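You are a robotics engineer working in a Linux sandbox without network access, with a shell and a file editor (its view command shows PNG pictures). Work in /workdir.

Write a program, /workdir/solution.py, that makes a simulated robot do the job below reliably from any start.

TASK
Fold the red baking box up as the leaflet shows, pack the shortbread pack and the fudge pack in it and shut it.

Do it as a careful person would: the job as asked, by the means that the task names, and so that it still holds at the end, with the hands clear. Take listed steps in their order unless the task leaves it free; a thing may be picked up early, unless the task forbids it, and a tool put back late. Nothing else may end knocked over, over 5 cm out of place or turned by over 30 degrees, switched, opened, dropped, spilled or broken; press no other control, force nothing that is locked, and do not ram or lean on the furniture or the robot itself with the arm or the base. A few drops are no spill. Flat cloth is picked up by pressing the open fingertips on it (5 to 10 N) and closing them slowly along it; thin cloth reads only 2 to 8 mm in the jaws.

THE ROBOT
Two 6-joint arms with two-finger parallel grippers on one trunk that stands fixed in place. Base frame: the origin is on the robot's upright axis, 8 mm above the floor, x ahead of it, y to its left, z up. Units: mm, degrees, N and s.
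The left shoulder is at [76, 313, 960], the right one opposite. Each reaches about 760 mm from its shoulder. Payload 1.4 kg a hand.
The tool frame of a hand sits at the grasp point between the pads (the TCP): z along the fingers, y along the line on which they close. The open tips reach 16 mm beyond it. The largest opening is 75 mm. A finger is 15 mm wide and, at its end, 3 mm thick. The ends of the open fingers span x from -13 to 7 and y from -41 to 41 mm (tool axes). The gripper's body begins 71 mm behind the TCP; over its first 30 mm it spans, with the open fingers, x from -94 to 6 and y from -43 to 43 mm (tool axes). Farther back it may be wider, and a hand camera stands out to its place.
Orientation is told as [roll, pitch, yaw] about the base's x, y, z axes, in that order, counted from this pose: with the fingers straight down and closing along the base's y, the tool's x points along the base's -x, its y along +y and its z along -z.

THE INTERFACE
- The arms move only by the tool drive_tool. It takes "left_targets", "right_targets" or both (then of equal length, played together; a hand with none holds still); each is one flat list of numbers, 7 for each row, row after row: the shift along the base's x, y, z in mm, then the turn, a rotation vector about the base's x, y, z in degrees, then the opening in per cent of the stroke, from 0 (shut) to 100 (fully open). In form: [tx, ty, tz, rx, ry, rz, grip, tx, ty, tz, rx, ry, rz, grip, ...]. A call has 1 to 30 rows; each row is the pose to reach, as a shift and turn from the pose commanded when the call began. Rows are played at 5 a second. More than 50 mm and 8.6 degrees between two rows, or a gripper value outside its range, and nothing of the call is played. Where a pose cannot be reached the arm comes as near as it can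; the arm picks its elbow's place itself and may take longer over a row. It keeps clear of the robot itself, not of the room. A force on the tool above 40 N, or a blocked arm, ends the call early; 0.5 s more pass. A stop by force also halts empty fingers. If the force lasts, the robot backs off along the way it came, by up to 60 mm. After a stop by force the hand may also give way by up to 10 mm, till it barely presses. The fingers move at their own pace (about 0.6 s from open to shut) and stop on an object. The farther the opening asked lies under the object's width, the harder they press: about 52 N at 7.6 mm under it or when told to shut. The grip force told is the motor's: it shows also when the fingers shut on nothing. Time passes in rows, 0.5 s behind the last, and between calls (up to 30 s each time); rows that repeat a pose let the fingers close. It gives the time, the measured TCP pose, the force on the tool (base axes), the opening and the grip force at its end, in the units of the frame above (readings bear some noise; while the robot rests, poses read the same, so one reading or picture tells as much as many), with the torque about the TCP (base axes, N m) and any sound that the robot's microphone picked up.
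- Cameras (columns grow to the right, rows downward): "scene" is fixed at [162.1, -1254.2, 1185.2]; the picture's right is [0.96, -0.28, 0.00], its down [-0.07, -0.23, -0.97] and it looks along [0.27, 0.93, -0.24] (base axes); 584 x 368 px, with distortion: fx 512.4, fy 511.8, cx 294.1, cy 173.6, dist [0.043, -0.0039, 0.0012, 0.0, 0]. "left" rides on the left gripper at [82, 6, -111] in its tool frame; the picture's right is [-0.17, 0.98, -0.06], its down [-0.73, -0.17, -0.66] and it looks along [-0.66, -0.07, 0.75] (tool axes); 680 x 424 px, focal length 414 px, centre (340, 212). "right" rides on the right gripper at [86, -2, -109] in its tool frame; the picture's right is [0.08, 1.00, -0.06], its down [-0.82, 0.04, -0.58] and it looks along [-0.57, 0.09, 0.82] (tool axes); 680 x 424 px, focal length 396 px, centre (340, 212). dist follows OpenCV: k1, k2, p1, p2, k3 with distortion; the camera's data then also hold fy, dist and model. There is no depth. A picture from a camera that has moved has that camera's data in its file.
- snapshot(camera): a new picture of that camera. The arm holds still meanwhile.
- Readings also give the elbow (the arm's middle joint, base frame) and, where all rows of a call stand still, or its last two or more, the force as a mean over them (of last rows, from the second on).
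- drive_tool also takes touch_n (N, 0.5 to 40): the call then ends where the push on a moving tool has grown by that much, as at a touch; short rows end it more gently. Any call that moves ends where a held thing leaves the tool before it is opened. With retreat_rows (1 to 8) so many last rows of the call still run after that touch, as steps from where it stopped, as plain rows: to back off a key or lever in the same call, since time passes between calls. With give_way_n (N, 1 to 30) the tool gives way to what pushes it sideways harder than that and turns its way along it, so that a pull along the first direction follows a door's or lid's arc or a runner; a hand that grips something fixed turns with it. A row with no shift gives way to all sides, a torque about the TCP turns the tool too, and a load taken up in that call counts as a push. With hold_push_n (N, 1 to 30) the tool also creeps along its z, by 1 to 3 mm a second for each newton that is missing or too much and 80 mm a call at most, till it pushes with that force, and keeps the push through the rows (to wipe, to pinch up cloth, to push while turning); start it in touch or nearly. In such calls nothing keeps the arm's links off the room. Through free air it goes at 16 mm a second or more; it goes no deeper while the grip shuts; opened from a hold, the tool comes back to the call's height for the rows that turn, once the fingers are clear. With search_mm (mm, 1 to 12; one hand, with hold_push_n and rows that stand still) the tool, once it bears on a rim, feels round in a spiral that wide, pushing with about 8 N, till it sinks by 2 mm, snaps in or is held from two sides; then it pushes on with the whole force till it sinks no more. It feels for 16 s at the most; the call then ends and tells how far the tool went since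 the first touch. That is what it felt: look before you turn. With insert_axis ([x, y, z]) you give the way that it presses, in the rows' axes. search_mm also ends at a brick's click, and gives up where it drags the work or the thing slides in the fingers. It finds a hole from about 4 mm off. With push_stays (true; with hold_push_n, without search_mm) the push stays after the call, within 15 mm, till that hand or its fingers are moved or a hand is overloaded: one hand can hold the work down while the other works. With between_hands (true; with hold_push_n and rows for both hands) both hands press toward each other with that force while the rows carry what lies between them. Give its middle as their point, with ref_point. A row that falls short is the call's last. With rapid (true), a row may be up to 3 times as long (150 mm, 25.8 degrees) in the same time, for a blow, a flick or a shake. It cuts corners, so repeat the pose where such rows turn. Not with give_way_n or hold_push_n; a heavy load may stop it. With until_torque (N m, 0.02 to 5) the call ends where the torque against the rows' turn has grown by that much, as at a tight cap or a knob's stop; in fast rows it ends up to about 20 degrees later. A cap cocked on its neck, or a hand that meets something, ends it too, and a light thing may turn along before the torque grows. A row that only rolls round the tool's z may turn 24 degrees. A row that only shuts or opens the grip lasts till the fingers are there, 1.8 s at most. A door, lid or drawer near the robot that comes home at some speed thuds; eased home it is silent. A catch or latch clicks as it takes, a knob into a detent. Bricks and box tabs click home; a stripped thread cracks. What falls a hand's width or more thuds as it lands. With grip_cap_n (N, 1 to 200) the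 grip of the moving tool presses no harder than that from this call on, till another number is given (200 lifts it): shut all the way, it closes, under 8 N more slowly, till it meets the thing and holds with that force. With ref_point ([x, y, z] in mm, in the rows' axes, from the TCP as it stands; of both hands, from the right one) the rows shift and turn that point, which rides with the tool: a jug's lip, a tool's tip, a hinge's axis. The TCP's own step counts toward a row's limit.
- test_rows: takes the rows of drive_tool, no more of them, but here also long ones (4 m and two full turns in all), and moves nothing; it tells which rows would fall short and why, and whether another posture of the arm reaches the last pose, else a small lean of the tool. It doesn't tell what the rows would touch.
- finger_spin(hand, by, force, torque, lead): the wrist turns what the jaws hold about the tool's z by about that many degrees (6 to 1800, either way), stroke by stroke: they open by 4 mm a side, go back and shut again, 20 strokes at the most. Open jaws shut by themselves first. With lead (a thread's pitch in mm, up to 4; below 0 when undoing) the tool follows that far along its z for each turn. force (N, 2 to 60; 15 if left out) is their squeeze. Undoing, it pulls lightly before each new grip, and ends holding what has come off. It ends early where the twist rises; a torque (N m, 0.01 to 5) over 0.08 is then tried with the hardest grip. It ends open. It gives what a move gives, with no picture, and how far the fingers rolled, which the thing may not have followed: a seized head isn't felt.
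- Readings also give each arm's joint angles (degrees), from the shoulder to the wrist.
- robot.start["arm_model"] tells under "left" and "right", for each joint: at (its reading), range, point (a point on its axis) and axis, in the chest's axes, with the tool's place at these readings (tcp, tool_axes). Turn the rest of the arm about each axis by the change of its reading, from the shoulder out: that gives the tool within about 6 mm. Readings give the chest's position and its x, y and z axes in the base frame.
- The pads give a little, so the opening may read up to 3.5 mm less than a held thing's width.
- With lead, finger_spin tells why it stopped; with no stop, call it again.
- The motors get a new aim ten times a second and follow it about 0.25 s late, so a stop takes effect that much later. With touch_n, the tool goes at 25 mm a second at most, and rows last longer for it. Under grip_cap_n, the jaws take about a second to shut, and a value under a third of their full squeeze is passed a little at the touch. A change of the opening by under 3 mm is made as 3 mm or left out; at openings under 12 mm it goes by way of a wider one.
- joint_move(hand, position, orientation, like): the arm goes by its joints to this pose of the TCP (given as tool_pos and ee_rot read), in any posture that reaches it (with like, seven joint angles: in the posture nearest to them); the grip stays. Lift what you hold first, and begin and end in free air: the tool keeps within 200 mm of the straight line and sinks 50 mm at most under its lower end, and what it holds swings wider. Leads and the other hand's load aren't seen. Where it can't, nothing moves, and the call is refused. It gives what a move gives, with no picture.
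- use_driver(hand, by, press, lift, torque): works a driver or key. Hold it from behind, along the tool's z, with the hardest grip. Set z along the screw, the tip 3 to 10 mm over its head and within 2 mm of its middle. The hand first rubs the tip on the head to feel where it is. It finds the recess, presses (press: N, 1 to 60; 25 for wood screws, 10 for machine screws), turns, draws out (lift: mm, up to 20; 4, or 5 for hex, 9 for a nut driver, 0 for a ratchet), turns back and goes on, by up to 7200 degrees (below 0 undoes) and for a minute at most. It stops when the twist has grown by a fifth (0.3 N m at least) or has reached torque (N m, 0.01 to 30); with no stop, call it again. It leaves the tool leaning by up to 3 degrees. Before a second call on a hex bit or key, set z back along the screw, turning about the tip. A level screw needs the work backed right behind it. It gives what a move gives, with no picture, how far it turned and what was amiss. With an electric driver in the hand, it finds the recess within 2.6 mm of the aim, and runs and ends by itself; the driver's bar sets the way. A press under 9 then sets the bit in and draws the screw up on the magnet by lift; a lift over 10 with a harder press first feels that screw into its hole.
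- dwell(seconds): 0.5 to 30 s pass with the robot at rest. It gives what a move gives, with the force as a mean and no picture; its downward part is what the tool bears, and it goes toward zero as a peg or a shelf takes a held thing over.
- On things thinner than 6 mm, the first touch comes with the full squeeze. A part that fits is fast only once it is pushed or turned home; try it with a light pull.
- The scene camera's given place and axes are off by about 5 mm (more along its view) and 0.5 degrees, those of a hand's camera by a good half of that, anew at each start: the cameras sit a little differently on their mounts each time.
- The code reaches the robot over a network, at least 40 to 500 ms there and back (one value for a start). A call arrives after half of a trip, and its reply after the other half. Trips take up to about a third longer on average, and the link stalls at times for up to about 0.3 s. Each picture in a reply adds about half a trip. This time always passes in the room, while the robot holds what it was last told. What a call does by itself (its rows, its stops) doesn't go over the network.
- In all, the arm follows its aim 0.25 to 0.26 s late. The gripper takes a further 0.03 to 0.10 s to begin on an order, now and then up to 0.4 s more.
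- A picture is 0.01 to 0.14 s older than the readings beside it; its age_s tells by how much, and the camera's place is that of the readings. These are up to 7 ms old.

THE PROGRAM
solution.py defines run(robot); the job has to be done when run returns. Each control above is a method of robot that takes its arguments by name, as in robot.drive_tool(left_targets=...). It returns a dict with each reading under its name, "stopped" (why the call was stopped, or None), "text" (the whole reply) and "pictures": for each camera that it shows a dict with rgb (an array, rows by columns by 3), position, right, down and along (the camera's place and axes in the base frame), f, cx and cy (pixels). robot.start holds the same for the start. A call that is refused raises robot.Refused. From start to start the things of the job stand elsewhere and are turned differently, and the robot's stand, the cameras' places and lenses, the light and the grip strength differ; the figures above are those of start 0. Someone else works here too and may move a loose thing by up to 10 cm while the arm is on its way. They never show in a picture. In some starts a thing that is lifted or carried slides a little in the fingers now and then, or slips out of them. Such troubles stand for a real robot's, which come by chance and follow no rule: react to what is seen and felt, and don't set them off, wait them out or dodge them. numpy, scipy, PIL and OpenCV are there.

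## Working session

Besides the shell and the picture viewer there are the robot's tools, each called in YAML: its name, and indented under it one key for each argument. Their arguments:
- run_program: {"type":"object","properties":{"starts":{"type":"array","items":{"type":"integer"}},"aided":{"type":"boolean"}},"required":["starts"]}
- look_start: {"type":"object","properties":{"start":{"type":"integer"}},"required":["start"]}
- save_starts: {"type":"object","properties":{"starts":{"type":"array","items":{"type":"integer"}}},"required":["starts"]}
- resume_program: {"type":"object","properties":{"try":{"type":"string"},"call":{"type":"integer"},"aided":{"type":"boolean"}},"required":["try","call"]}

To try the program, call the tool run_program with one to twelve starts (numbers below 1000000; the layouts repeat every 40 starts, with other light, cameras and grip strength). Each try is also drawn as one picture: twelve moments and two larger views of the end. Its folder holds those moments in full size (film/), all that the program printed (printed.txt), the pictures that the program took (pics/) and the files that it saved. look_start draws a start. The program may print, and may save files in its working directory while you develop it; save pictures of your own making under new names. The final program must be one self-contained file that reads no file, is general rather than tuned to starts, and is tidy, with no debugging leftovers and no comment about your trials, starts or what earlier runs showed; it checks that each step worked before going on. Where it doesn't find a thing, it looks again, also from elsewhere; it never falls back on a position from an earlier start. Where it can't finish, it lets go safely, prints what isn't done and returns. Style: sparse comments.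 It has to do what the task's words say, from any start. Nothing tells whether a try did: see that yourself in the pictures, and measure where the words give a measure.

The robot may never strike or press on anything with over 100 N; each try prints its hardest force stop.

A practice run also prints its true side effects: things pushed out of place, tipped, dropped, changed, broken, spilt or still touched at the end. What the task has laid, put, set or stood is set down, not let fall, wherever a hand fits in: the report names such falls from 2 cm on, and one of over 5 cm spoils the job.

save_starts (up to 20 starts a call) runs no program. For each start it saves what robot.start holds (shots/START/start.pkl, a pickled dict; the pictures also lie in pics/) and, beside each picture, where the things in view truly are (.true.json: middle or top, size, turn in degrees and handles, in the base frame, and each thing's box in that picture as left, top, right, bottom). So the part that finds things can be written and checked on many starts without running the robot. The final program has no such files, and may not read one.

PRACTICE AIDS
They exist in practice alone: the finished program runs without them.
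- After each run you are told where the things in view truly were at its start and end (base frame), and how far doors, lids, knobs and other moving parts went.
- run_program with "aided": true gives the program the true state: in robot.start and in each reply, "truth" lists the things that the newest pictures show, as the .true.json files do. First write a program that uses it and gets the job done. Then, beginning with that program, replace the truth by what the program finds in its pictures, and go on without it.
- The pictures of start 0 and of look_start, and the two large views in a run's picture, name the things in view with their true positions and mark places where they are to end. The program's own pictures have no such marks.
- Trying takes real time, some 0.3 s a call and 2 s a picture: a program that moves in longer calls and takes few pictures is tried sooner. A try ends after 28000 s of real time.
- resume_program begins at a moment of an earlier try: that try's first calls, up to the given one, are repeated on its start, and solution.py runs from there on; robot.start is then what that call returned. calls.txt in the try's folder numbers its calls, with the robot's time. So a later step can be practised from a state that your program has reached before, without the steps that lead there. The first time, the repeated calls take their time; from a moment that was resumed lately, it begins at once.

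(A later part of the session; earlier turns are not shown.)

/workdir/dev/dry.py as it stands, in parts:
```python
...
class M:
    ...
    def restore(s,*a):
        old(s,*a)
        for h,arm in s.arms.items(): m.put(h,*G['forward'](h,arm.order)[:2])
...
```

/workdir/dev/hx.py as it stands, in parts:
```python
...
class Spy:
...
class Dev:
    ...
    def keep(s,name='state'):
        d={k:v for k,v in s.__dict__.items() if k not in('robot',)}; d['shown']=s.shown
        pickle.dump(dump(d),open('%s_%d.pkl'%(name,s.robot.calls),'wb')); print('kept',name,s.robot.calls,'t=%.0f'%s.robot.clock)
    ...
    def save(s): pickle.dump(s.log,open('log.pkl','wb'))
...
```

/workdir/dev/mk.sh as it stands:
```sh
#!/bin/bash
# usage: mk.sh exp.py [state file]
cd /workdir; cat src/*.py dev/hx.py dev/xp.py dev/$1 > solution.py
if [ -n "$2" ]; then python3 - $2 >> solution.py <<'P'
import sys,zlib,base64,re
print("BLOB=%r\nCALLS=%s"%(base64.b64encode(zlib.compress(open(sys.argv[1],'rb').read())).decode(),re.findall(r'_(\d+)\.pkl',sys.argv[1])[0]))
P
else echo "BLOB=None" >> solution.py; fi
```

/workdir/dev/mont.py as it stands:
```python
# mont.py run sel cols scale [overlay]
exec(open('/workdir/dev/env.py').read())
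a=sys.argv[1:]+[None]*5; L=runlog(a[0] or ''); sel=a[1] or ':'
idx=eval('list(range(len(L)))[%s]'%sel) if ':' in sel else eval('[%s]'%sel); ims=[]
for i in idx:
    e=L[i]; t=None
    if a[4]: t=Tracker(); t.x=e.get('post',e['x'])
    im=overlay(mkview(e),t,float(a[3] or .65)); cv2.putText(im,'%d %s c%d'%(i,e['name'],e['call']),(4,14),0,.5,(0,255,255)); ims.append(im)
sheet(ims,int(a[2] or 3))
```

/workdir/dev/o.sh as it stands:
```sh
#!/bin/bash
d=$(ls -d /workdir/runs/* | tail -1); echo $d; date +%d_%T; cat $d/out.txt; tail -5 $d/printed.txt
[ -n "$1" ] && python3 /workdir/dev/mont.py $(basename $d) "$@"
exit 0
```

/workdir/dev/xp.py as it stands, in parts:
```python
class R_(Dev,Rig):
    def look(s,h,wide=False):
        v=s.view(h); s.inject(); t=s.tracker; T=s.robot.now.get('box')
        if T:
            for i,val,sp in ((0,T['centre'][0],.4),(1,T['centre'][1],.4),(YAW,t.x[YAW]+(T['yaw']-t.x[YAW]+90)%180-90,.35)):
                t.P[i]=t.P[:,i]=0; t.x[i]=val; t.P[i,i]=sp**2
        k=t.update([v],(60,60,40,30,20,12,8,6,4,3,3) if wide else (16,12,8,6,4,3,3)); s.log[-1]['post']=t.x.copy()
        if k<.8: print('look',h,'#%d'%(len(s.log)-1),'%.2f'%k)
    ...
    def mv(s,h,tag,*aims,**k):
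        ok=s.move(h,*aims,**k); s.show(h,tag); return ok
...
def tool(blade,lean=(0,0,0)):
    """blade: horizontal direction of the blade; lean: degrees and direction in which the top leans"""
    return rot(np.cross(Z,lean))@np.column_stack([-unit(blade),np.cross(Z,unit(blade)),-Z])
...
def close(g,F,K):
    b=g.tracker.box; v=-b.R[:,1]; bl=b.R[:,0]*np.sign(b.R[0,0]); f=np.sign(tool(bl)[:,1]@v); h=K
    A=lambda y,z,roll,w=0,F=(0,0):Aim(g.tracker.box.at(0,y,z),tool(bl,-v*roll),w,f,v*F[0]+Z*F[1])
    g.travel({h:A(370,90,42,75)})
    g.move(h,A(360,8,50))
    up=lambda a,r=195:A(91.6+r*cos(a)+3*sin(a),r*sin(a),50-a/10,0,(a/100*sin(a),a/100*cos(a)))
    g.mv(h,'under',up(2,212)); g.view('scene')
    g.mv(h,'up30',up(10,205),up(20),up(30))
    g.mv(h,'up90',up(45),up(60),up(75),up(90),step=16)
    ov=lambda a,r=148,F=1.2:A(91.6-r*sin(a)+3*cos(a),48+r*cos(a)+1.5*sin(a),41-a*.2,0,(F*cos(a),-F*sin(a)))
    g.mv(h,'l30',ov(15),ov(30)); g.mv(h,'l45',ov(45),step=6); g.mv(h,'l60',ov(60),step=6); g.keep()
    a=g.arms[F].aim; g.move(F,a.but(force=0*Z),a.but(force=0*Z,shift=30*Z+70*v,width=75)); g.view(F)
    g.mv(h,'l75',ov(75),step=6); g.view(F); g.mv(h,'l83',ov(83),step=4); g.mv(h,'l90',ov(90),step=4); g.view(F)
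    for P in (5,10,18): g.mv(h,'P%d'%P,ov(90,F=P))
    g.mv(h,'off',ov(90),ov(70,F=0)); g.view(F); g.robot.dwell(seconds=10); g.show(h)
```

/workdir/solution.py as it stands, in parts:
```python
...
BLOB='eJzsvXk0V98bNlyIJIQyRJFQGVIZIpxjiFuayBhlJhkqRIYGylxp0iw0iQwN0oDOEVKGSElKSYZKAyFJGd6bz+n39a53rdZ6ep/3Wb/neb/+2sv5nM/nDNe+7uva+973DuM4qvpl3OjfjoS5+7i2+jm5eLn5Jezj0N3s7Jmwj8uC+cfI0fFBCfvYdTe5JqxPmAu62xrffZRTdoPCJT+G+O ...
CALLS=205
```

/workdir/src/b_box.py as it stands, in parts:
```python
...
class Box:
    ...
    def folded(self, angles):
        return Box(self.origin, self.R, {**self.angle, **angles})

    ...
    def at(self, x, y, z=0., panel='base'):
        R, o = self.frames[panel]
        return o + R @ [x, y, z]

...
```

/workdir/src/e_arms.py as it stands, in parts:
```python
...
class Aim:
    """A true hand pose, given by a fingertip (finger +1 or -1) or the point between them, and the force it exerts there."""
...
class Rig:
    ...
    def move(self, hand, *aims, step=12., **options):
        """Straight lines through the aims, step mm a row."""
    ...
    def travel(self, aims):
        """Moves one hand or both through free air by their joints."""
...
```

resume_program:
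  try: "058_start51"
  call: 205
  aided: true

```text
start 51: the program ran to its end; ended at 635 s after 97 calls; force stops 0; side effects: none; picture: runs/060_start51/film.png
truly, at the start (base frame, mm): red baking box middle [349.0, -44.0, 743.0], turned 1.0 degrees; shortbread pack middle [352.0, -476.0, 751.0], turned 47.0 degrees; red baking box inside top [349.0, -42.0, 744.0], turned 1.0 degrees; fudge pack middle [570.0, 185.0, 751.0], turned 167.0 degrees; red baking box inner wall middle [352.0, -214.0, 743.0], turned to 0.0 degrees (shut 90.0, open 0.0); red baking box wall top middle [351.0, -187.0, 743.0], turned to -0.0 degrees (shut 90.0, open 0.0); red baking box front wall middle [351.0, -160.0, 743.0], turned to -0.0 degrees (shut 90.0, open 0.0); red baking box left front ear middle [241.0, -163.0, 743.0], turned to -0.0 degrees (shut 90.0, open 0.0); red baking box lid flap middle [343.0, 288.0, 743.0], turned to 0.0 degrees (shut 90.0, open 0.0); red baking box right front ear middle [462.0, -160.0, 743.0], turned to -0.0 degrees (shut 90.0, open 0.0); red baking box left side middle [238.0, -46.0, 743.0], turned to 0.0 degrees (shut 90.0, open 0.0); red baking box right side middle [460.0, -42.0, 743.0], turned to 0.0 degrees (shut 90.0, open 0.0); red baking box left lid wing middle [244.0, 184.0, 743.0], turned to 0.0 degrees (shut 90.0, open 0.0); red baking box lid middle [345.0, 182.0, 743.0], turned to 0.0 degrees (shut 90.0, open 0.0); leaflet middle [650.0, -171.0, 874.0], turned -89.0 degrees; red baking box right lid wing middle [446.0, 187.0, 743.0], turned to 0.0 degrees (shut 90.0, open 0.0)
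truly, at the end (base frame, mm): red baking box middle [383.0, -33.0, 743.0], turned 0.0 degrees; shortbread pack middle [352.0, -476.0, 751.0], turned 47.0 degrees; red baking box inside top [383.0, -31.0, 744.0], turned 0.0 degrees; fudge pack middle [577.0, 185.0, 751.0], turned 167.0 degrees; red baking box wall top middle [383.0, -121.0, 791.0], turned to 88.9 degrees (shut 90.0, open 0.0); red baking box front wall middle [383.0, -124.0, 767.0], turned to 89.4 degrees (shut 90.0, open 0.0); red baking box left side middle [297.0, -32.0, 767.0], turned to 90.1 degrees (shut 90.0, open 0.0); red baking box right side middle [470.0, -33.0, 767.0], turned to 90.5 degrees (shut 90.0, open 0.0); red baking box left back ear middle [324.0, 55.0, 767.0], turned to 92.3 degrees (shut 90.0, open 0.0); red baking box right back ear middle [443.0, 54.0, 767.0], turned to 92.5 degrees (shut 90.0, open 0.0); red baking box back wall middle [383.0, 83.0, 746.0], turned to 6.3 degrees (shut 90.0, open 0.0); leaflet middle [650.0, -171.0, 874.0], turned -89.0 degrees; red baking box lid middle [384.0, 193.0, 759.0], turned to 0.5 degrees (shut 90.0, open 0.0); red baking box left lid wing middle [302.0, 194.0, 778.0], turned to 92.4 degrees (shut 90.0, open 0.0); red baking box right lid wing middle [464.0, 194.0, 778.0], turned to 94.8 degrees (shut 90.0, open 0.0); red baking box lid flap middle [384.0, 274.0, 788.0], turned to 95.0 degrees (shut 90.0, open 0.0)
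truly, parts that move: red baking box inner wall turns from 90 (shut) to 0 (open) degrees: 0 at the start, 0 to 90.3 on the way, 90.3 at the end; red baking box wall top turns from 90 (shut) to 0 (open) degrees: -0 at the start, -0 to 88.9 on the way, 88.9 at the end; red baking box front wall turns from 90 (shut) to 0 (open) degrees: -0 at the start, -0 to 89.6 on the way, 89.4 at the end; red baking box left front ear turns from 90 (shut) to 0 (open) degrees: -0 at the start, -0 to -0 on the way, -0 at the end; red baking box lid flap turns from 90 (shut) to 0 (open) degrees: 0 at the start, 0 to 100 on the way, 95 at the end; red baking box right front ear turns from 90 (shut) to 0 (open) degrees: -0 at the start, -0 to -0 on the way, -0 at the end; red baking box left side turns from 90 (shut) to 0 (open) degrees: 0 at the start, 0 to 90.1 on the way, 90.1 at the end; red baking box right side turns from 90 (shut) to 0 (open) degrees: 0 at the start, 0 to 90.6 on the way, 90.5 at the end
```

```bash
cd /workdir/dev && ./o.sh -5: 3 .6
```

```text
/workdir/runs/060_start51
04_15:12:09
   hover A 30.0 z7.0 B 44.4 z4.7 roll -1.8 (0.3 0.9) w74.5/0 0.3
   press A 28.2 z2.1 B 45.9 z-0.1 roll -1.6 (-3.7 -23.3) w74.1/0 0.3
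   anchor A 28.2 z3.5 B 45.8 z0.9 roll -2.0 (-4.1 -24.0) w74.1/0 0.3
   fix A 29.2 z3.1 B 44.4 z1.1 roll -1.6 (-4.2 -23.8) w73.7/0 0.3
   close A 29.6 z3.5 B 37.5 z1.2 roll -1.9 (-4.1 -24.1) w67.1/8 0.3
   dip A 23.2 z4.3 B 39.1 z1.4 roll -2.7 (-5.2 -26.1) w62.4/0 0.2
   roll A 21.9 z5.8 B 11.0 z22.0 roll 26.2 (-3.9 -22.4) w36.7/0 0.1
220 up l at (-52 247 16) e (0 -1 1) r (-0 0 -0) F (0.7 0.1 -2.3) |2 w74/0 
   hover A 32.9 z8.3 B 41.6 z5.4 roll -2.2 (0.2 1.0) w74.5/0 0.1
   press A 32.2 z3.7 B 41.9 z1.0 roll -2.1 (-4.1 -22.9) w74.1/0 0.1
   anchor A 33.0 z2.9 B 41.1 z0.7 roll -1.7 (-4.1 -23.6) w74.1/0 0.1
   fix A 33.3 z4.1 B 40.7 z1.5 roll -2.0 (-4.6 -25.5) w74.1/0 0.1
   close A 30.3 z2.1 B 40.3 z-0.0 roll -1.7 (-3.8 -23.0) w70.6/8 0.1
   dip A 28.3 z4.3 B 40.6 z1.1 roll -2.7 (-5.6 -27.1) w69.0/0 0.1
   roll A 27.3 z5.7 B 11.7 z24.7 roll 25.9 (-4.0 -22.5) w43.3/0 0.1
235 up l at (-51 246 16) e (1 0 1) r (0 -0 -0) F (0.3 -0.1 -1.7) |4 w74/0 
   hover A 31.1 z7.7 B 42.6 z5.4 roll -1.8 (-0.5 -1.9) w73.7/0 0.2
   press A 31.2 z3.8 B 42.1 z1.5 roll -1.8 (-4.1 -23.7) w73.3/0 0.2
   anchor A 30.5 z2.8 B 42.7 z0.7 roll -1.6 (-4.2 -24.2) w73.3/0 0.2
   fix A 31.1 z4.6 B 42.1 z1.8 roll -2.2 (-4.6 -25.4) w73.3/0 0.2
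   close A 29.9 z3.2 B 38.0 z1.1 roll -1.8 (-4.4 -25.5) w67.9/9 0.2
   dip A 26.4 z4.8 B 39.0 z1.5 roll -2.9 (-5.7 -27.6) w65.5/0 0.1
   roll A 24.8 z5.9 B 19.9 z28.2 roll 26.5 (-4.5 -22.9) w49.9/0 10.0
250 up l at (-53 248 16) e (-1 1 1) r (-0 0 0) F (0.3 -0.1 -0.8) |4 w74/0  LW=10.0
   hover A 27.9 z6.9 B 46.2 z4.3 roll -2.0 (0.5 1.5) w74.1/0 10.0
   press A 30.5 z3.7 B 43.2 z1.5 roll -1.7 (-4.3 -24.4) w73.7/0 10.0
   anchor A 28.9 z2.6 B 44.8 z0.7 roll -1.5 (-4.2 -24.5) w73.7/0 10.0
   fix A 28.4 z3.7 B 45.6 z1.0 roll -2.1 (-4.4 -24.9) w74.1/0 10.0
   close A 27.8 z3.3 B 40.1 z0.9 roll -2.0 (-4.5 -25.5) w67.9/9 10.0
   dip A 22.0 z4.0 B 41.1 z1.0 roll -2.7 (-5.4 -26.7) w63.2/0 10.0
   roll A 18.1 z6.8 B 28.8 z31.5 roll 27.7 (-4.9 -22.9) w53.0/7 49.8
265 up l at (-52 246 15) e (-0 -1 1) r (-0 0 -0) F (0.6 0.1 -1.5) |4 w74/0  LW=21.5
266 a60 l at (-112 247 25) e (-12 2 -2) r (0 2 0) F (5.4 -0.0 1.5) |9 w60/2  LW=45.1 lid=1.4
267  l at (-109 248 27) e (-9 3 0) r (0 2 0) F (6.3 -0.2 0.2) |10 w60/4  LW=51.1 lid=0.7
268 a100 l at (-71 248 33) e (8 3 2) r (1 -1 -0) F (5.9 -0.7 -1.6) |7 w60/3  LW=114.5 lid=0.0
270  l at (-68 247 31) e (11 2 0) r (1 -2 -0) F (3.7 -2.1 -1.8) |3 w60/2  LW=120.4
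271 over l at (-55 247 22) e (6 2 -2) r (0 -2 0) F (2.5 -1.8 -1.8) |7 w60/1  LW=144.5
272 flat l at (-48 245 9) e (4 0 1) r (0 -1 -0) F (0.3 -1.7 -11.7) |13 w60/0  LW=172.0
273 free l at (-101 246 63) e (1 1 -1) r (0 -0 0) F (-0.2 -0.1 1.8) |2 w60/0  LW=92.4
kept state 273 t=569
276 release r at (-1 61 79) e (-0 -1 -4) r (-0 0 0) F (0.0 -0.1 0.9) |6 w70/0 
280 hold r at (-2 -89 51) e (-2 -1 -0) r (-0 0 0) F (-0.1 0.1 -10.2) |15 w0/40 
kept state 280 t=585
283 under l at (3 313 5) e (3 10 -2) r (1 -1 0) F (-0.5 -3.4 -1.8) |7 w0/40  flap=100.0
285 up30 l at (-4 262 96) e (-4 -0 -2) r (0 1 -0) F (0.4 0.4 1.4) |4 w0/40  flap=95.1 lid=1.4 back=7.6
286 up90 l at (-2 91 197) e (-2 -4 2) r (-1 0 -1) F (0.3 -0.2 -0.3) |5 w0/40 
287 l30 l at (-0 16 176) e (-0 -4 -1) r (-1 -0 -0) F (-0.0 0.3 0.1) |2 w0/40 
288 l45 l at (0 -14 152) e (0 -3 -2) r (-0 -0 -0) F (-0.0 0.2 0.3) |4 w0/40 
289 l60 l at (0 -36 121) e (0 -1 -3) r (0 -0 -0) F (0.0 -0.3 -0.6) |4 w0/40 
kept state 289 t=607
292 l75 l at (1 -49 85) e (1 1 -3) r (0 -0 0) F (-0.1 -0.3 -0.6) |5 w0/40  back=6.3 lid=0.5 dB(1 -6 0 0 0)
294 l83 l at (-1 -53 63) e (-1 2 -4) r (0 0 -0) F (0.0 0.0 -0.6) |5 w0/39  dB(1 -6 0 0 0)
295 l90 l at (0 -55 47) e (0 1 -3) r (0 -0 0) F (-0.1 0.0 -0.7) |6 w0/40  dB(1 -6 0 0 0)
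297 P5 l at (-4 -47 38) e (-4 9 -12) r (3 0 0) F (-0.0 0.3 -1.9) |5 w0/40  dB(1 -6 0 0 0)
298 P10 l at (-4 -33 19) e (-4 24 -31) r (7 0 1) F (-0.5 -0.2 -3.4) |5 w0/40  dB(1 -6 0 0 0)
299 P18 l at (-7 -23 5) e (-7 33 -45) r (9 0 1) F (-0.8 0.7 -8.1) |7 w0/40  dB(1 -6 0 0 0)
300 off l at (-2 -44 95) e (-2 2 -5) r (1 0 0) F (-0.0 0.3 1.2) |2 w0/40  dB(1 -6 0 0 0)
302  l at (-2 -44 95) e (-2 2 -5) r (1 0 0) F (-0.0 0.3 1.2) |3 w0/40  dB(1 -6 0 0 0)
```

```bash
cd /workdir/dev && cat >> xp.py <<'P'
def lift(g,h):
    b=g.tracker.box; bl=b.R[:,0]*np.sign(b.R[0,0])
    def A(a,w,d=22,F=0):
        k=b.folded({'back':a,'lid':0,'flap':93}); return Aim(k.at(0,312.5+d,0,'flap'),tool(bl,-b.R[:,1]*a*.7),w,0,F*Z)
    g.travel({h:A(0,75,100)}); g.look(h); g.move(h,A(0,40,60),A(0,40)); g.mv(h,'grip',*[A(0,0)]*3,grip_cap_n=6)
    g.mv(h,'lift',A(10,0,F=.5),A(20,0,F=.5),A(35,0,F=.5)); g.mv(h,'down',A(15,0)); g.mv(h,'open',A(15,50),A(15,50,70),grip_cap_n=200)
P
cat > x1.py <<'P'
def run(robot):
    g=R_(Spy(robot)); g.restore(BLOB,CALLS); F='right'; K='left'
    try:
        lift(g,K); g.keep(); close(g,F,K)
    except SystemExit: pass
    finally: g.save()
P
sed -i "s/g.travel({h:A(370,90,42,75)})/g.travel({h:A(370,130,42,75)})/; s/g.mv(h,'up30',up(10,205),up(20),up(30))/g.mv(h,'up30',up(10,205),up(20),up(30))\n    if g.shown.get('back',0)<20 and 'dry' not in __import__('sys').argv[0]: raise SystemExit/" xp.py
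./mk.sh x1.py runs/060_start51/state_280.pkl; python3 dry.py 11
```

```text
calls 28 rows 155
```

resume_program:
  try: "060_start51"
  call: 280
  aided: true

```text
start 51: the program ran to its end; ended at 650 s after 29 calls; force stops 0; side effects: baking box lid is still touched; picture: runs/061_start51/film.png
truly, at the start (base frame, mm): red baking box middle [349.0, -44.0, 743.0], turned 1.0 degrees; shortbread pack middle [352.0, -476.0, 751.0], turned 47.0 degrees; red baking box inside top [349.0, -42.0, 744.0], turned 1.0 degrees; fudge pack middle [570.0, 185.0, 751.0], turned 167.0 degrees; red baking box inner wall middle [352.0, -214.0, 743.0], turned to 0.0 degrees (shut 90.0, open 0.0); red baking box wall top middle [351.0, -187.0, 743.0], turned to -0.0 degrees (shut 90.0, open 0.0); red baking box front wall middle [351.0, -160.0, 743.0], turned to -0.0 degrees (shut 90.0, open 0.0); red baking box left front ear middle [241.0, -163.0, 743.0], turned to -0.0 degrees (shut 90.0, open 0.0); red baking box lid flap middle [343.0, 288.0, 743.0], turned to 0.0 degrees (shut 90.0, open 0.0); red baking box right front ear middle [462.0, -160.0, 743.0], turned to -0.0 degrees (shut 90.0, open 0.0); red baking box left side middle [238.0, -46.0, 743.0], turned to 0.0 degrees (shut 90.0, open 0.0); red baking box right side middle [460.0, -42.0, 743.0], turned to 0.0 degrees (shut 90.0, open 0.0); red baking box left lid wing middle [244.0, 184.0, 743.0], turned to 0.0 degrees (shut 90.0, open 0.0); red baking box lid middle [345.0, 182.0, 743.0], turned to 0.0 degrees (shut 90.0, open 0.0); leaflet middle [650.0, -171.0, 874.0], turned -89.0 degrees; red baking box right lid wing middle [446.0, 187.0, 743.0], turned to 0.0 degrees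 (shut 90.0, open 0.0)
truly, at the end (base frame, mm): red baking box middle [387.0, -43.0, 743.0], turned -1.0 degrees; shortbread pack middle [352.0, -476.0, 751.0], turned 47.0 degrees; red baking box inside top [387.0, -42.0, 744.0], turned -1.0 degrees; fudge pack middle [577.0, 185.0, 751.0], turned 167.0 degrees; red baking box lid middle [387.0, -30.0, 820.0], turned to 74.7 degrees (shut 90.0, open 0.0); red baking box lid flap middle [386.0, -122.0, 833.0], turned to 76.0 degrees (shut 90.0, open 0.0); red baking box wall top middle [386.0, -132.0, 791.0], turned to 88.9 degrees (shut 90.0, open 0.0); red baking box front wall middle [386.0, -135.0, 767.0], turned to 89.4 degrees (shut 90.0, open 0.0); red baking box left lid wing middle [306.0, -38.0, 804.0], turned to 92.2 degrees (shut 90.0, open 0.0); red baking box right lid wing middle [468.0, -40.0, 804.0], turned to 94.6 degrees (shut 90.0, open 0.0); red baking box left side middle [301.0, -43.0, 767.0], turned to 90.1 degrees (shut 90.0, open 0.0); red baking box right side middle [474.0, -44.0, 767.0], turned to 90.5 degrees (shut 90.0, open 0.0); red baking box back wall middle [388.0, 50.0, 767.0], turned to 85.5 degrees (shut 90.0, open 0.0); red baking box right back ear middle [448.0, 44.0, 767.0], turned to 89.4 degrees (shut 90.0, open 0.0); leaflet middle [650.0, -171.0, 874.0], turned -89.0 degrees
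truly, parts that move: red baking box inner wall turns from 90 (shut) to 0 (open) degrees: 0 at the start, 0 to 0 on the way, 0 at the end; red baking box wall top turns from 90 (shut) to 0 (open) degrees: -0 at the start, -0 to 88.9 on the way, 88.9 at the end; red baking box front wall turns from 90 (shut) to 0 (open) degrees: -0 at the start, -0 to 89.4 on the way, 89.4 at the end; red baking box left front ear turns from 90 (shut) to 0 (open) degrees: -0 at the start, -0 to -0 on the way, -0 at the end; red baking box lid flap turns from 90 (shut) to 0 (open) degrees: 0 at the start, 0 to 94.9 on the way, 76 at the end; red baking box right front ear turns from 90 (shut) to 0 (open) degrees: -0 at the start, -0 to -0 on the way, -0 at the end; red baking box left side turns from 90 (shut) to 0 (open) degrees: 0 at the start, 0 to 90.1 on the way, 90.1 at the end; red baking box right side turns from 90 (shut) to 0 (open) degrees: 0 at the start, 0 to 90.6 on the way, 90.5 at the end
```

```bash
cd /workdir/dev && ./o.sh -5: 3 .6
```

```text
/workdir/runs/061_start51
04_15:16:25
284 grip l at (2 313 23) e (2 1 1) r (0 -0 0) F (-0.2 -0.2 -0.4) |5 w19/0 
285 lift l at (0 266 145) e (0 6 1) r (2 0 -0) F (-0.2 -1.1 0.1) |4 w3/8  flap=81.2 lid=3.9 back=30.9
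286 down l at (1 302 78) e (1 4 -0) r (1 -0 0) F (-0.1 -0.7 0.1) |3 w3/8  flap=86.6 lid=2.1 back=12.8
287 open l at (-1 285 123) e (-1 2 -1) r (0 0 -0) F (0.1 -0.4 0.5) |3 w50/0  lid=1.4 back=8.5
kept state 287 t=600
290 under l at (-3 303 6) e (-3 -1 -1) r (0 1 -0) F (0.4 0.4 0.7) |6 w0/37 
292 up30 l at (-1 262 96) e (-1 1 -1) r (-0 0 0) F (-0.1 -0.5 -0.0) |7 w0/36  lid=3.7 back=30.0
293 up90 l at (-0 93 195) e (-0 -2 0) r (-0 0 -0) F (-0.0 -0.4 -0.0) |5 w0/36  lid=10.4 back=82.7
294 l30 l at (-1 21 176) e (-1 0 -1) r (-0 0 -0) F (-0.2 -0.8 -0.8) |5 w0/36  lid=29.3 back=90.6
295 l45 l at (-1 -11 152) e (-1 -0 -2) r (-0 0 -0) F (-0.0 -0.5 -0.7) |5 w0/36  lid=44.9
296 l60 l at (-1 -35 121) e (-1 1 -2) r (0 0 -0) F (0.1 -0.7 -1.3) |6 w0/36  lid=60.2
kept state 296 t=622
299 l75 l at (-0 -50 85) e (-0 1 -2) r (0 0 0) F (-0.1 -0.1 -1.0) |6 w0/36  lid=75.5 dB(1 -2 0 0 0)
301 l83 l at (2 -55 84) e (2 -0 17) r (-1 -0 -0) F (0.1 -2.4 -5.7) |10 w0/36  lid=76.0 dB(4 -7 0 0 0)
302 l90 l at (6 -67 85) e (6 -11 36) r (-4 -1 -0) F (0.4 -2.9 -9.2) |12 w0/36  flap=85.9 dB(8 -19 0 0 0)
304 P5 l at (6 -68 86) e (6 -12 36) r (-5 -0 -0) F (0.5 -3.0 -13.2) |17 w0/36  flap=85.3 dB(8 -19 0 0 0)
305 P10 l at (5 -70 87) e (5 -13 37) r (-5 -0 -0) F (0.8 -3.0 -18.2) |21 w0/36  flap=84.4 dB(8 -19 0 0 0)
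306 P18 l at (1 -66 82) e (1 -9 33) r (-5 0 -1) F (0.8 -3.0 -26.4) |27 w0/36  flap=77.5 lid=81.1 back=86.1 LBE=89.3 RBE=89.4 dB(8 -19 0 0 0)
307 off l at (-2 -44 96) e (-2 3 -4) r (0 0 -0) F (-0.1 -0.0 -0.3) |5 w0/37  lid=74.7 flap=76.0 back=85.5 dB(5 -16 0 -1 0)
309  l at (-2 -44 96) e (-2 3 -4) r (0 0 -0) F (-0.1 -0.0 -0.3) |3 w0/37  dB(5 -16 0 -1 0)
```

```bash
cd /workdir; ls; ls src dev; wc -l src/*.py dev/*.py; cat dev/mk.sh dev/o.sh
```

```text
dev
pics
runs
shots
solution.py
src
start0
dev:
a.png
b.png
ba.py
cal.pkl
cal.py
cal2.pkl
cal2.py
cal3.pkl
cal3.py
dry.py
e1.py
e2.py
e3.py
e4.py
e5.py
e6.py
e7.py
e8.py
e9.py
env.py
ex.py
fit0.py
hx.py
kin.py
kp.py
lib.py
m0.png
m1.png
m2.png
m3.png
mk.sh
mont.py
mosaic.npy
o.sh
pr.py
reach.py
summ.py
t.py
tipfit.py
vis.py
x1.py
x2.py
x3.py
xp.py

src:
a_math.py
b_box.py
c_camera.py
d_track.py
e_arms.py
f_room.py
   100 src/a_math.py
   125 src/b_box.py
   117 src/c_camera.py
   112 src/d_track.py
   169 src/e_arms.py
    30 src/f_room.py
    35 dev/ba.py
    31 dev/cal.py
    17 dev/cal2.py
    28 dev/cal3.py
    62 dev/dry.py
    32 dev/e1.py
    38 dev/e2.py
    19 dev/e3.py
    26 dev/e4.py
    15 dev/e5.py
    30 dev/e6.py
    56 dev/e7.py
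    15 dev/e8.py
    17 dev/e9.py
    22 dev/env.py
    98 dev/ex.py
    62 dev/fit0.py
    74 dev/hx.py
    20 dev/kin.py
    24 dev/kp.py
   101 dev/lib.py
     9 dev/mont.py
    47 dev/pr.py
    22 dev/reach.py
    24 dev/summ.py
    14 dev/t.py
    48 dev/tipfit.py
    23 dev/vis.py
     6 dev/x1.py
    23 dev/x2.py
    13 dev/x3.py
   130 dev/xp.py
  1834 total
#!/bin/bash
# usage: mk.sh exp.py [state file]
cd /workdir; cat src/*.py dev/hx.py dev/xp.py dev/$1 > solution.py
if [ -n "$2" ]; then python3 - $2 >> solution.py <<'P'
import sys,zlib,base64,re
print("BLOB=%r\nCALLS=%s"%(base64.b64encode(zlib.compress(open(sys.argv[1],'rb').read())).decode(),re.findall(r'_(\d+)\.pkl',sys.argv[1])[0]))
P
else echo "BLOB=None" >> solution.py; fi
#!/bin/bash
d=$(ls -d /workdir/runs/* | tail -1); echo $d; date +%d_%T; cat $d/out.txt; tail -5 $d/printed.txt
[ -n "$1" ] && python3 /workdir/dev/mont.py $(basename $d) "$@"
exit 0
```

```bash
cd /workdir; cat src/a_math.py src/b_box.py src/c_camera.py
```

```text
import cv2
import numpy as np
from scipy import ndimage
from scipy.optimize import least_squares
from scipy.spatial.transform import Rotation

HANDS = ('left', 'right')
SIDE = {'left': 1, 'right': -1}
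OTHER = {'left': 'right', 'right': 'left'}
X, Y, Z = np.eye(3)
DOWN = np.diag([-1., 1., -1.])


# ---------------------------------------------------------------- geometry

def unit(v):
    v = np.asarray(v, float)
    return v / np.maximum(np.linalg.norm(v, axis=-1, keepdims=True), 1e-9)


def rot(v):
    return Rotation.from_rotvec(np.asarray(v, float), degrees=True).as_matrix()


def rotvec(R):
    return Rotation.from_matrix(R).as_rotvec(degrees=True)


def sin(a):
    return np.sin(np.radians(a))


def cos(a):
    return np.cos(np.radians(a))


def atan2(y, x):
    return np.degrees(np.arctan2(y, x))


def wrap(a):
    return (a + 180) % 360 - 180


def spin(axis, a):
    i, j = (axis + 1) % 3, (axis + 2) % 3
    R = np.eye(3)
    R[i, i] = R[j, j] = cos(a)
    R[j, i] = sin(a)
    R[i, j] = -R[j, i]
    return R


def from_rpy(rpy):
    return Rotation.from_euler('xyz', rpy, degrees=True).as_matrix() @ DOWN


def to_rpy(R):
    return Rotation.from_matrix(R @ DOWN).as_euler('xyz', degrees=True)


# ---------------------------------------------------------------- arm kinematics

LOW = np.array([-148., -88, 16, -88, 2, -118])
HIGH = np.array([148., 118, 175, 88, 178, 118])


def shoulder(hand):
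    return np.array([60., 300 * SIDE[hand], 960])


def forward(hand, q):
    """Tool position and axes, then the axis and a point of every joint."""
    s = SIDE[hand]
    p, R, axes, points = shoulder(hand), np.eye(3), [], []
    for link, axis, angle in (((0, 0, 0), 2, -s * q[0]), ((20, 0, 0), 1, q[1]), ((0, 0, 264), 1, q[2] - 90),
                              ((245, 0, 60), 1, q[3] - 90), ((0, 0, -74), 0, s * (q[4] - 90)), ((0, 0, 0), 2, s * q[5])):
        p = p + R @ link
        axes.append(R[:, axis])
        points.append(p)
        R = R @ spin(axis, angle)
    R = R @ DOWN
    return p + R @ [44, 0, 166.3], R, np.array(axes) * [[-s], [1], [1], [1], [s], [s]], np.array(points)


def inverse(hand, p, R):
    """Joint angles for tool poses, and their margin to the limits (below 0: out of reach)."""
    s = SIDE[hand]
    t, x = R[..., 2], R[..., 0]
    w = p - 166.3 * t - 44 * x - shoulder(hand)
    az = atan2(w[..., 1], w[..., 0])
    (tu, tn), (xu, xn) = ((v[..., 0] * cos(az) + v[..., 1] * sin(az), v[..., 1] * cos(az) - v[..., 0] * sin(az)) for v in (t, x))
    pitch, lean = atan2(tu, t[..., 2]) % 360, atan2(tn, np.hypot(tu, t[..., 2]))
    r, z = np.hypot(w[..., 0], w[..., 1]) - 74 * sin(pitch) - 20, w[..., 2] - 74 * cos(pitch)
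    span = np.hypot(r, z)
    bend = np.degrees(np.arccos(np.clip((span ** 2 - 264 ** 2 - 252.24 ** 2) / (2 * 264 * 252.24), -1, 1)))
    q2, q3 = atan2(r, z) - atan2(252.24 * sin(bend), 264 + 252.24 * cos(bend)), bend + 13.76
    roll = atan2((xu * sin(pitch) + x[..., 2] * cos(pitch)) * sin(lean) - xn * cos(lean), xu * cos(pitch) - x[..., 2] * sin(pitch))
    q = np.stack([-s * az, q2, q3, pitch - q2 - q3, 90 + s * lean, s * roll], -1)
    return q, np.minimum(np.minimum(q - LOW, HIGH - q).min(-1), (516.2 - span) / 2)


# ---------------------------------------------------------------- the box

def both_halves(half):
    return half + [(-x, y) for x, y in half[::-1]]


def blank_panels():
    """name: parent, a point of the crease, the way out across it, outline. The lid lies toward +y."""
    panels = {
        'base': (None, None, None, both_halves([(86.5, -91.6), (86.5, 91.6)])),
        'front': ('base', (0, -91.6), (0, -1), both_halves([(87.8, -139.6), (87.8, -91.6)])),
        'rim': ('front', (0, -139.6), (0, -1), both_halves([(84, -146.5), (84, -139.6)])),
        'inner': ('rim', (0, -146.5), (0, -1), both_halves([(30, -190.8), (32, -193.8), (65, -193.8), (67, -190.8), (80.9, -190.8), (83.6, -146.5)])),
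        'back': ('base', (0, 91.6), (0, 1), both_halves([(86.4, 91.6), (86.4, 139.7)])),
        'lid': ('back', (0, 139.7), (0, 1), both_halves([(82, 139.7), (82, 312.5)])),
        'flap': ('lid', (0, 312.5), (0, 1), both_halves([(77.3, 312.5), (65.4, 352.2)]))}
    for s, side in ((-1, 'left'), (1, 'right')):
        for name, parent, point, out, outline in (
                ('side', 'base', (86.5, 0), (1, 0), [(86.5, -88.1), (134.2, -88.1), (134.2, 88.1), (86.5, 88.1)]),
                ('front ear', side + ' side', (111, -88.1), (0, -1), [(89.3, -146.6), (122.3, -146.6), (132.3, -126.8), (132.3, -88.1), (89.3, -88.1)]),
                ('back ear', side + ' side', (111, 88.1), (0, 1), [(89.3, 88.1), (132.3, 88.1), (132.3, 124.2), (122.2, 144.2), (89.3, 144.2)]),
                ('wing', 'lid', (82, 240), (1, 0), [(82, 146), (93, 149.4), (104.4, 160.3), (113.5, 174.3), (121.7, 190.5), (121.7, 290.5), (82, 306.1)])):
            panels[f'{side} {name}'] = (parent, (s * point[0], point[1]), (s * out[0], out[1]), [(s * x, y) for x, y in outline[::s]])
    return panels


PANELS = blank_panels()
CREASES = list(PANELS)[1:]
SLOTS = [[(s * x, y) for x, y in [(31, -86), (31, -81.4), (66.5, -81.4), (66.5, -86)][::s]] for s in (-1, 1)]
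HALF_CARD = 1.5


def label_blank():
    labels = np.full((2400, 1200), -1, np.int8)
    for value, outline in [(i, panel[3]) for i, panel in enumerate(PANELS.values())] + [(-1, slot) for slot in SLOTS]:
        cv2.fillPoly(labels, [np.round((np.array(outline) + [150, 220]) * 4).astype(np.int32)], value)
    return labels


LABELS = label_blank()


def panel_at(flat):
    return LABELS[np.clip((flat[..., 1] + 220) * 4 + .5, 0, 2399).astype(int), np.clip((flat[..., 0] + 150) * 4 + .5, 0, 1199).astype(int)]


def edge_samples(outline, step=4.):
    points, normals = [], []
    corners = np.c_[outline, np.zeros(len(outline))]
    for a, b in zip(corners, np.roll(corners, -1, 0)):
        length = np.linalg.norm(b - a)
        if length > 8:
            for s in np.linspace(3, length - 3, int(length / step)):
                points.append(a + (b - a) * s / length)
                normals.append(np.cross(b - a, Z) / length)
    return np.reshape(points, (-1, 3)), np.reshape(normals, (-1, 3))


def blank_edges():
    parts = [(i, *edge_samples(panel[3])) for i, panel in enumerate(PANELS.values())] + [(0, *edge_samples(slot)) for slot in SLOTS]
    return np.concatenate([[i] * len(p) for i, p, _ in parts]), np.vstack([p for _, p, _ in parts]), np.vstack([n for _, _, n in parts])


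EDGE_PANEL, EDGE_POINT, EDGE_NORMAL = blank_edges()
EDGE_CUT = panel_at(EDGE_POINT + .7 * EDGE_NORMAL) < 0


def hangs_on(name, crease):
    return name is not None and (name == crease or hangs_on(PANELS[name][0], crease))


HANGS = np.array([[hangs_on(name, crease) for crease in CREASES] for name in PANELS])


class Box:
    """The box at a pose (origin in the middle of the base's card) with given crease angles."""

    def __init__(self, origin, R, angles):
        self.origin, self.R, self.angle = np.array(origin, float), R, dict(angles)
        self.frames = {'base': (R, self.origin)}
        for name in CREASES:
            parent, point, out, _ = PANELS[name]
            point = np.array([*point, 0.])
            fold = spin(1, -out[0] * self.angle[name]) if out[0] else spin(0, out[1] * self.angle[name])
            Rp, op = self.frames[parent]
            self.frames[name] = (Rp @ fold, op + Rp @ (point - fold @ point))

    @property
    def yaw(self):
        return atan2(self.R[1, 0], self.R[0, 0])

    def folded(self, angles):
        return Box(self.origin, self.R, {**self.angle, **angles})

    def placed(self, x, y, yaw):
        return Box([x, y, self.origin[2]], spin(2, yaw), self.angle)

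    def at(self, x, y, z=0., panel='base'):
        R, o = self.frames[panel]
        return o + R @ [x, y, z]

    def crease(self, name):
        """Its middle, the way out across it in the parent's plane, and its axis."""
        parent, point, out, _ = PANELS[name]
        R = self.frames[parent][0]
        return self.at(*point, panel=parent), R @ [*out, 0], R @ [out[1], -out[0], 0]

    def first_hit(self, eye, points):
        """How far along each ray from eye to points (1: at the point) the first card face lies."""
        nearest = np.full(len(points), np.inf)
        for i, (R, o) in enumerate(self.frames.values()):
            e, d = (eye - o) @ R, (points - eye) @ R
            t = (np.sign(e[2]) * HALF_CARD - e[2]) / np.where(abs(d[:, 2]) < 1e-6, 1e-6, d[:, 2])
            hit = (t > 0) & (panel_at(e + d * t[:, None]) == i)
            nearest = np.where(hit, np.minimum(nearest, t), nearest)
        return nearest

    def edges(self, eye):
        """Samples along the rims of the faces turned to the eye: points, outward normals, face normals."""
        R, o = (np.array(v)[EDGE_PANEL] for v in zip(*self.frames.values()))
        points = np.einsum('nij,nj->ni', R, EDGE_POINT) + o
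        face = R[:, :, 2] * np.sign(((eye - points) * R[:, :, 2]).sum(1))[:, None]
        return points + HALF_CARD * face, np.einsum('nij,nj->ni', R, EDGE_NORMAL), face


# ---------------------------------------------------------------- cameras

class Camera:
    def __init__(self, pic, eye=None, axes=None):
        self.pic = pic
        self.eye = np.array(pic['position'], float) if eye is None else eye
        self.axes = np.column_stack([pic['right'], pic['down'], pic['along']]) if axes is None else axes
        self.focal = np.array([pic['f'], pic.get('fy') or pic['f']])
        self.centre = np.array([pic['cx'], pic['cy']])
        self.size = np.array(pic['rgb'].shape[1::-1])

    def corrected(self, error, pivot):
        R = rot(error[:3])
        return Camera(self.pic, R @ (self.eye - pivot) + pivot + error[3:], R @ self.axes)

    def distort(self, xy):
        if self.pic.get('dist') is None:
            return xy
        k1, k2, p1, p2, k3 = self.pic['dist']
        x, y = xy[..., 0], xy[..., 1]
        r = np.minimum(x * x + y * y, 1.2)
        return np.stack([x * k + 2 * p1 * x * y + p2 * (r + 2 * x * x), y * k + p1 * (r + 2 * y * y) + 2 * p2 * x * y], -1)

    def depth(self, points):
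        return (points - self.eye) @ self.axes[:, 2]

    def project(self, points):
        d = (points - self.eye) @ self.axes
        return self.distort(d[..., :2] / np.maximum(d[..., 2:], 1.)) * self.focal + self.centre

    def sees(self, points, border=4):
        uv = self.project(points)
        return (self.depth(points) > 40) & (uv > border).all(-1) & (uv < self.size - 1 - border).all(-1)

    def on_level(self, uv, z):
        xy = seen = (np.asarray(uv, float) - self.centre) / self.focal
        for _ in range(8):
            xy = xy + seen - self.distort(xy)
        ray = np.concatenate([xy, np.ones_like(xy[..., :1])], -1) @ self.axes.T
        return self.eye + ray * (z - self.eye[2]) / np.minimum(ray[..., 2:], -1e-3)

    def normals(self, points, along, outward):
        """Pixels of points on lines, and the lines' normals in the picture."""
        uv = self.project(points)
        n = unit((self.project(points + along) - uv)[:, ::-1] * [1, -1])
        return uv, n * np.where(((self.project(points + outward) - uv) * n).sum(1) < 0, -1, 1)[:, None]


def sample(image, uv, order=1):
    return ndimage.map_coordinates(image, [uv[..., 1], uv[..., 0]], order=order, mode='nearest')


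def peaks(response, weight=1.):
    """For each row the place of its best peak, between samples, and its height."""
    k = (response * weight)[:, 1:-1].argmax(1) + 1
    a, b, c = (response[np.arange(len(k)), k + d] for d in (-1, 0, 1))
    return k + np.clip(.5 * (a - c) / np.minimum(a - 2 * b + c, -1e-9), -1, 1), b


FINGER_END = np.array([[-19.1, 0, 0], [-4.8, 0, 16], [6.1, 0, 15.7], [6.1, 2.7, 15.7], [6.1, 7.6, -12]])


def mount_error(pic, p, R, width):
    """Shift (tool axes) of a hand camera from its given place, told by where it sees the fingertips."""
    cam = Camera(pic)
    red = cv2.GaussianBlur(pic['rgb'][..., 0].astype(np.float32), (0, 0), .8)
    gy, gx = np.gradient(np.sqrt(red))
    shifts = np.mgrid[-35:36, -35:36].reshape(2, -1, 1).transpose(1, 2, 0)
    found = []
    for s in (1, -1):
        corners = (FINGER_END + [0, width / 2, 0]) * [1, s, 1] @ R.T + p
        marks = [(a + (b - a) * f, unit(b - a)) for a, b, n, inset in zip(corners, corners[1:], (10, 10, 4, 20), (.15, .15, .35, .15))
                 for f in np.linspace(inset, 1 - inset, n)]
        points, along = map(np.array, zip(*marks))
        uv = cam.project(points)
        n = unit((cam.project(points + along) - uv)[:, ::-1] * [s, -s])
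        contrast = sample(gx, uv + shifts, 0) * n[:, 0] + sample(gy, uv + shifts, 0) * n[:, 1]
        uv = uv + shifts[np.tanh(2 * contrast).sum(1).argmax()]
        profile = sample(red, uv[:, None] + n[:, None] * np.arange(-3, 3.1, .5)[:, None], 3)
        found.append((points, uv + n * (peaks(np.gradient(profile, axis=1))[0] / 2 - 3)[:, None], n))
    points, seen, n = map(np.vstack, zip(*found))
    fit = least_squares(lambda d: np.r_[2 * ((cam.project(points - R @ d) - seen) * n).sum(1), d / 3], np.zeros(3), loss='soft_l1')
    return fit.x, np.percentile(abs(fit.fun), 75) / 2


class View:
    """A picture prepared for finding the red card's edges."""

    def __init__(self, name, cam, q=None, load=0.):
        self.name, self.cam, self.q, self.load = name, cam, q, load
        rgb = cv2.GaussianBlur(cam.pic['rgb'].astype(np.float32), (0, 0), .7)
        self.tone = np.log((rgb[..., 0] + 8) / (rgb[..., 1] + 8))
        self.red = rgb[..., 0] - 1.35 * rgb[..., 1]
        dark = ((self.tone < .3) & (rgb.max(2) < 135)).astype(np.uint8)
        self.hidden = cv2.dilate(cv2.morphologyEx(dark, cv2.MORPH_OPEN, np.ones((9, 9), np.uint8)), np.ones((13, 13), np.uint8))

    def rims(self, cam, box):
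        """The samples at which a red face should border on something that is not red."""
        points, out, face = box.edges(cam.eye)
        uv, n = cam.normals(points, np.cross(face, out), out)
        pixel = cam.depth(points)[:, None] / cam.focal[0]
        beside = points + n @ cam.axes[:, :2].T * pixel * 3
        cut_width = ((cam.project(points - 2 * HALF_CARD * face) - uv) * n).sum(1)
        ok = cam.sees(points) & (box.first_hit(cam.eye, points - out) > .995) & (sample(self.hidden, uv, 0) == 0)
        ok &= (unit(cam.eye - points) * face).sum(1) > .12
        ok &= np.isinf(box.first_hit(cam.eye, beside)) | (EDGE_CUT & (cut_width > 1.5) & (panel_at(EDGE_POINT + 4 * EDGE_NORMAL) < 0))
        return np.flatnonzero(ok), points[ok], uv[ok], n[ok]

    def search(self, uv, n, reach):
        steps = np.arange(-reach - 1, reach + 1.1, .5)
        profile = sample(self.red, uv[:, None] + n[:, None] * steps[:, None])
        fall = -ndimage.gaussian_filter1d(profile, 1.2 if reach < 8 else 3, axis=1, order=1, mode='nearest')
        k, height = peaks(fall, np.exp(-.5 * (steps / reach) ** 2))
        return steps[0] + k / 2, height > 2
```

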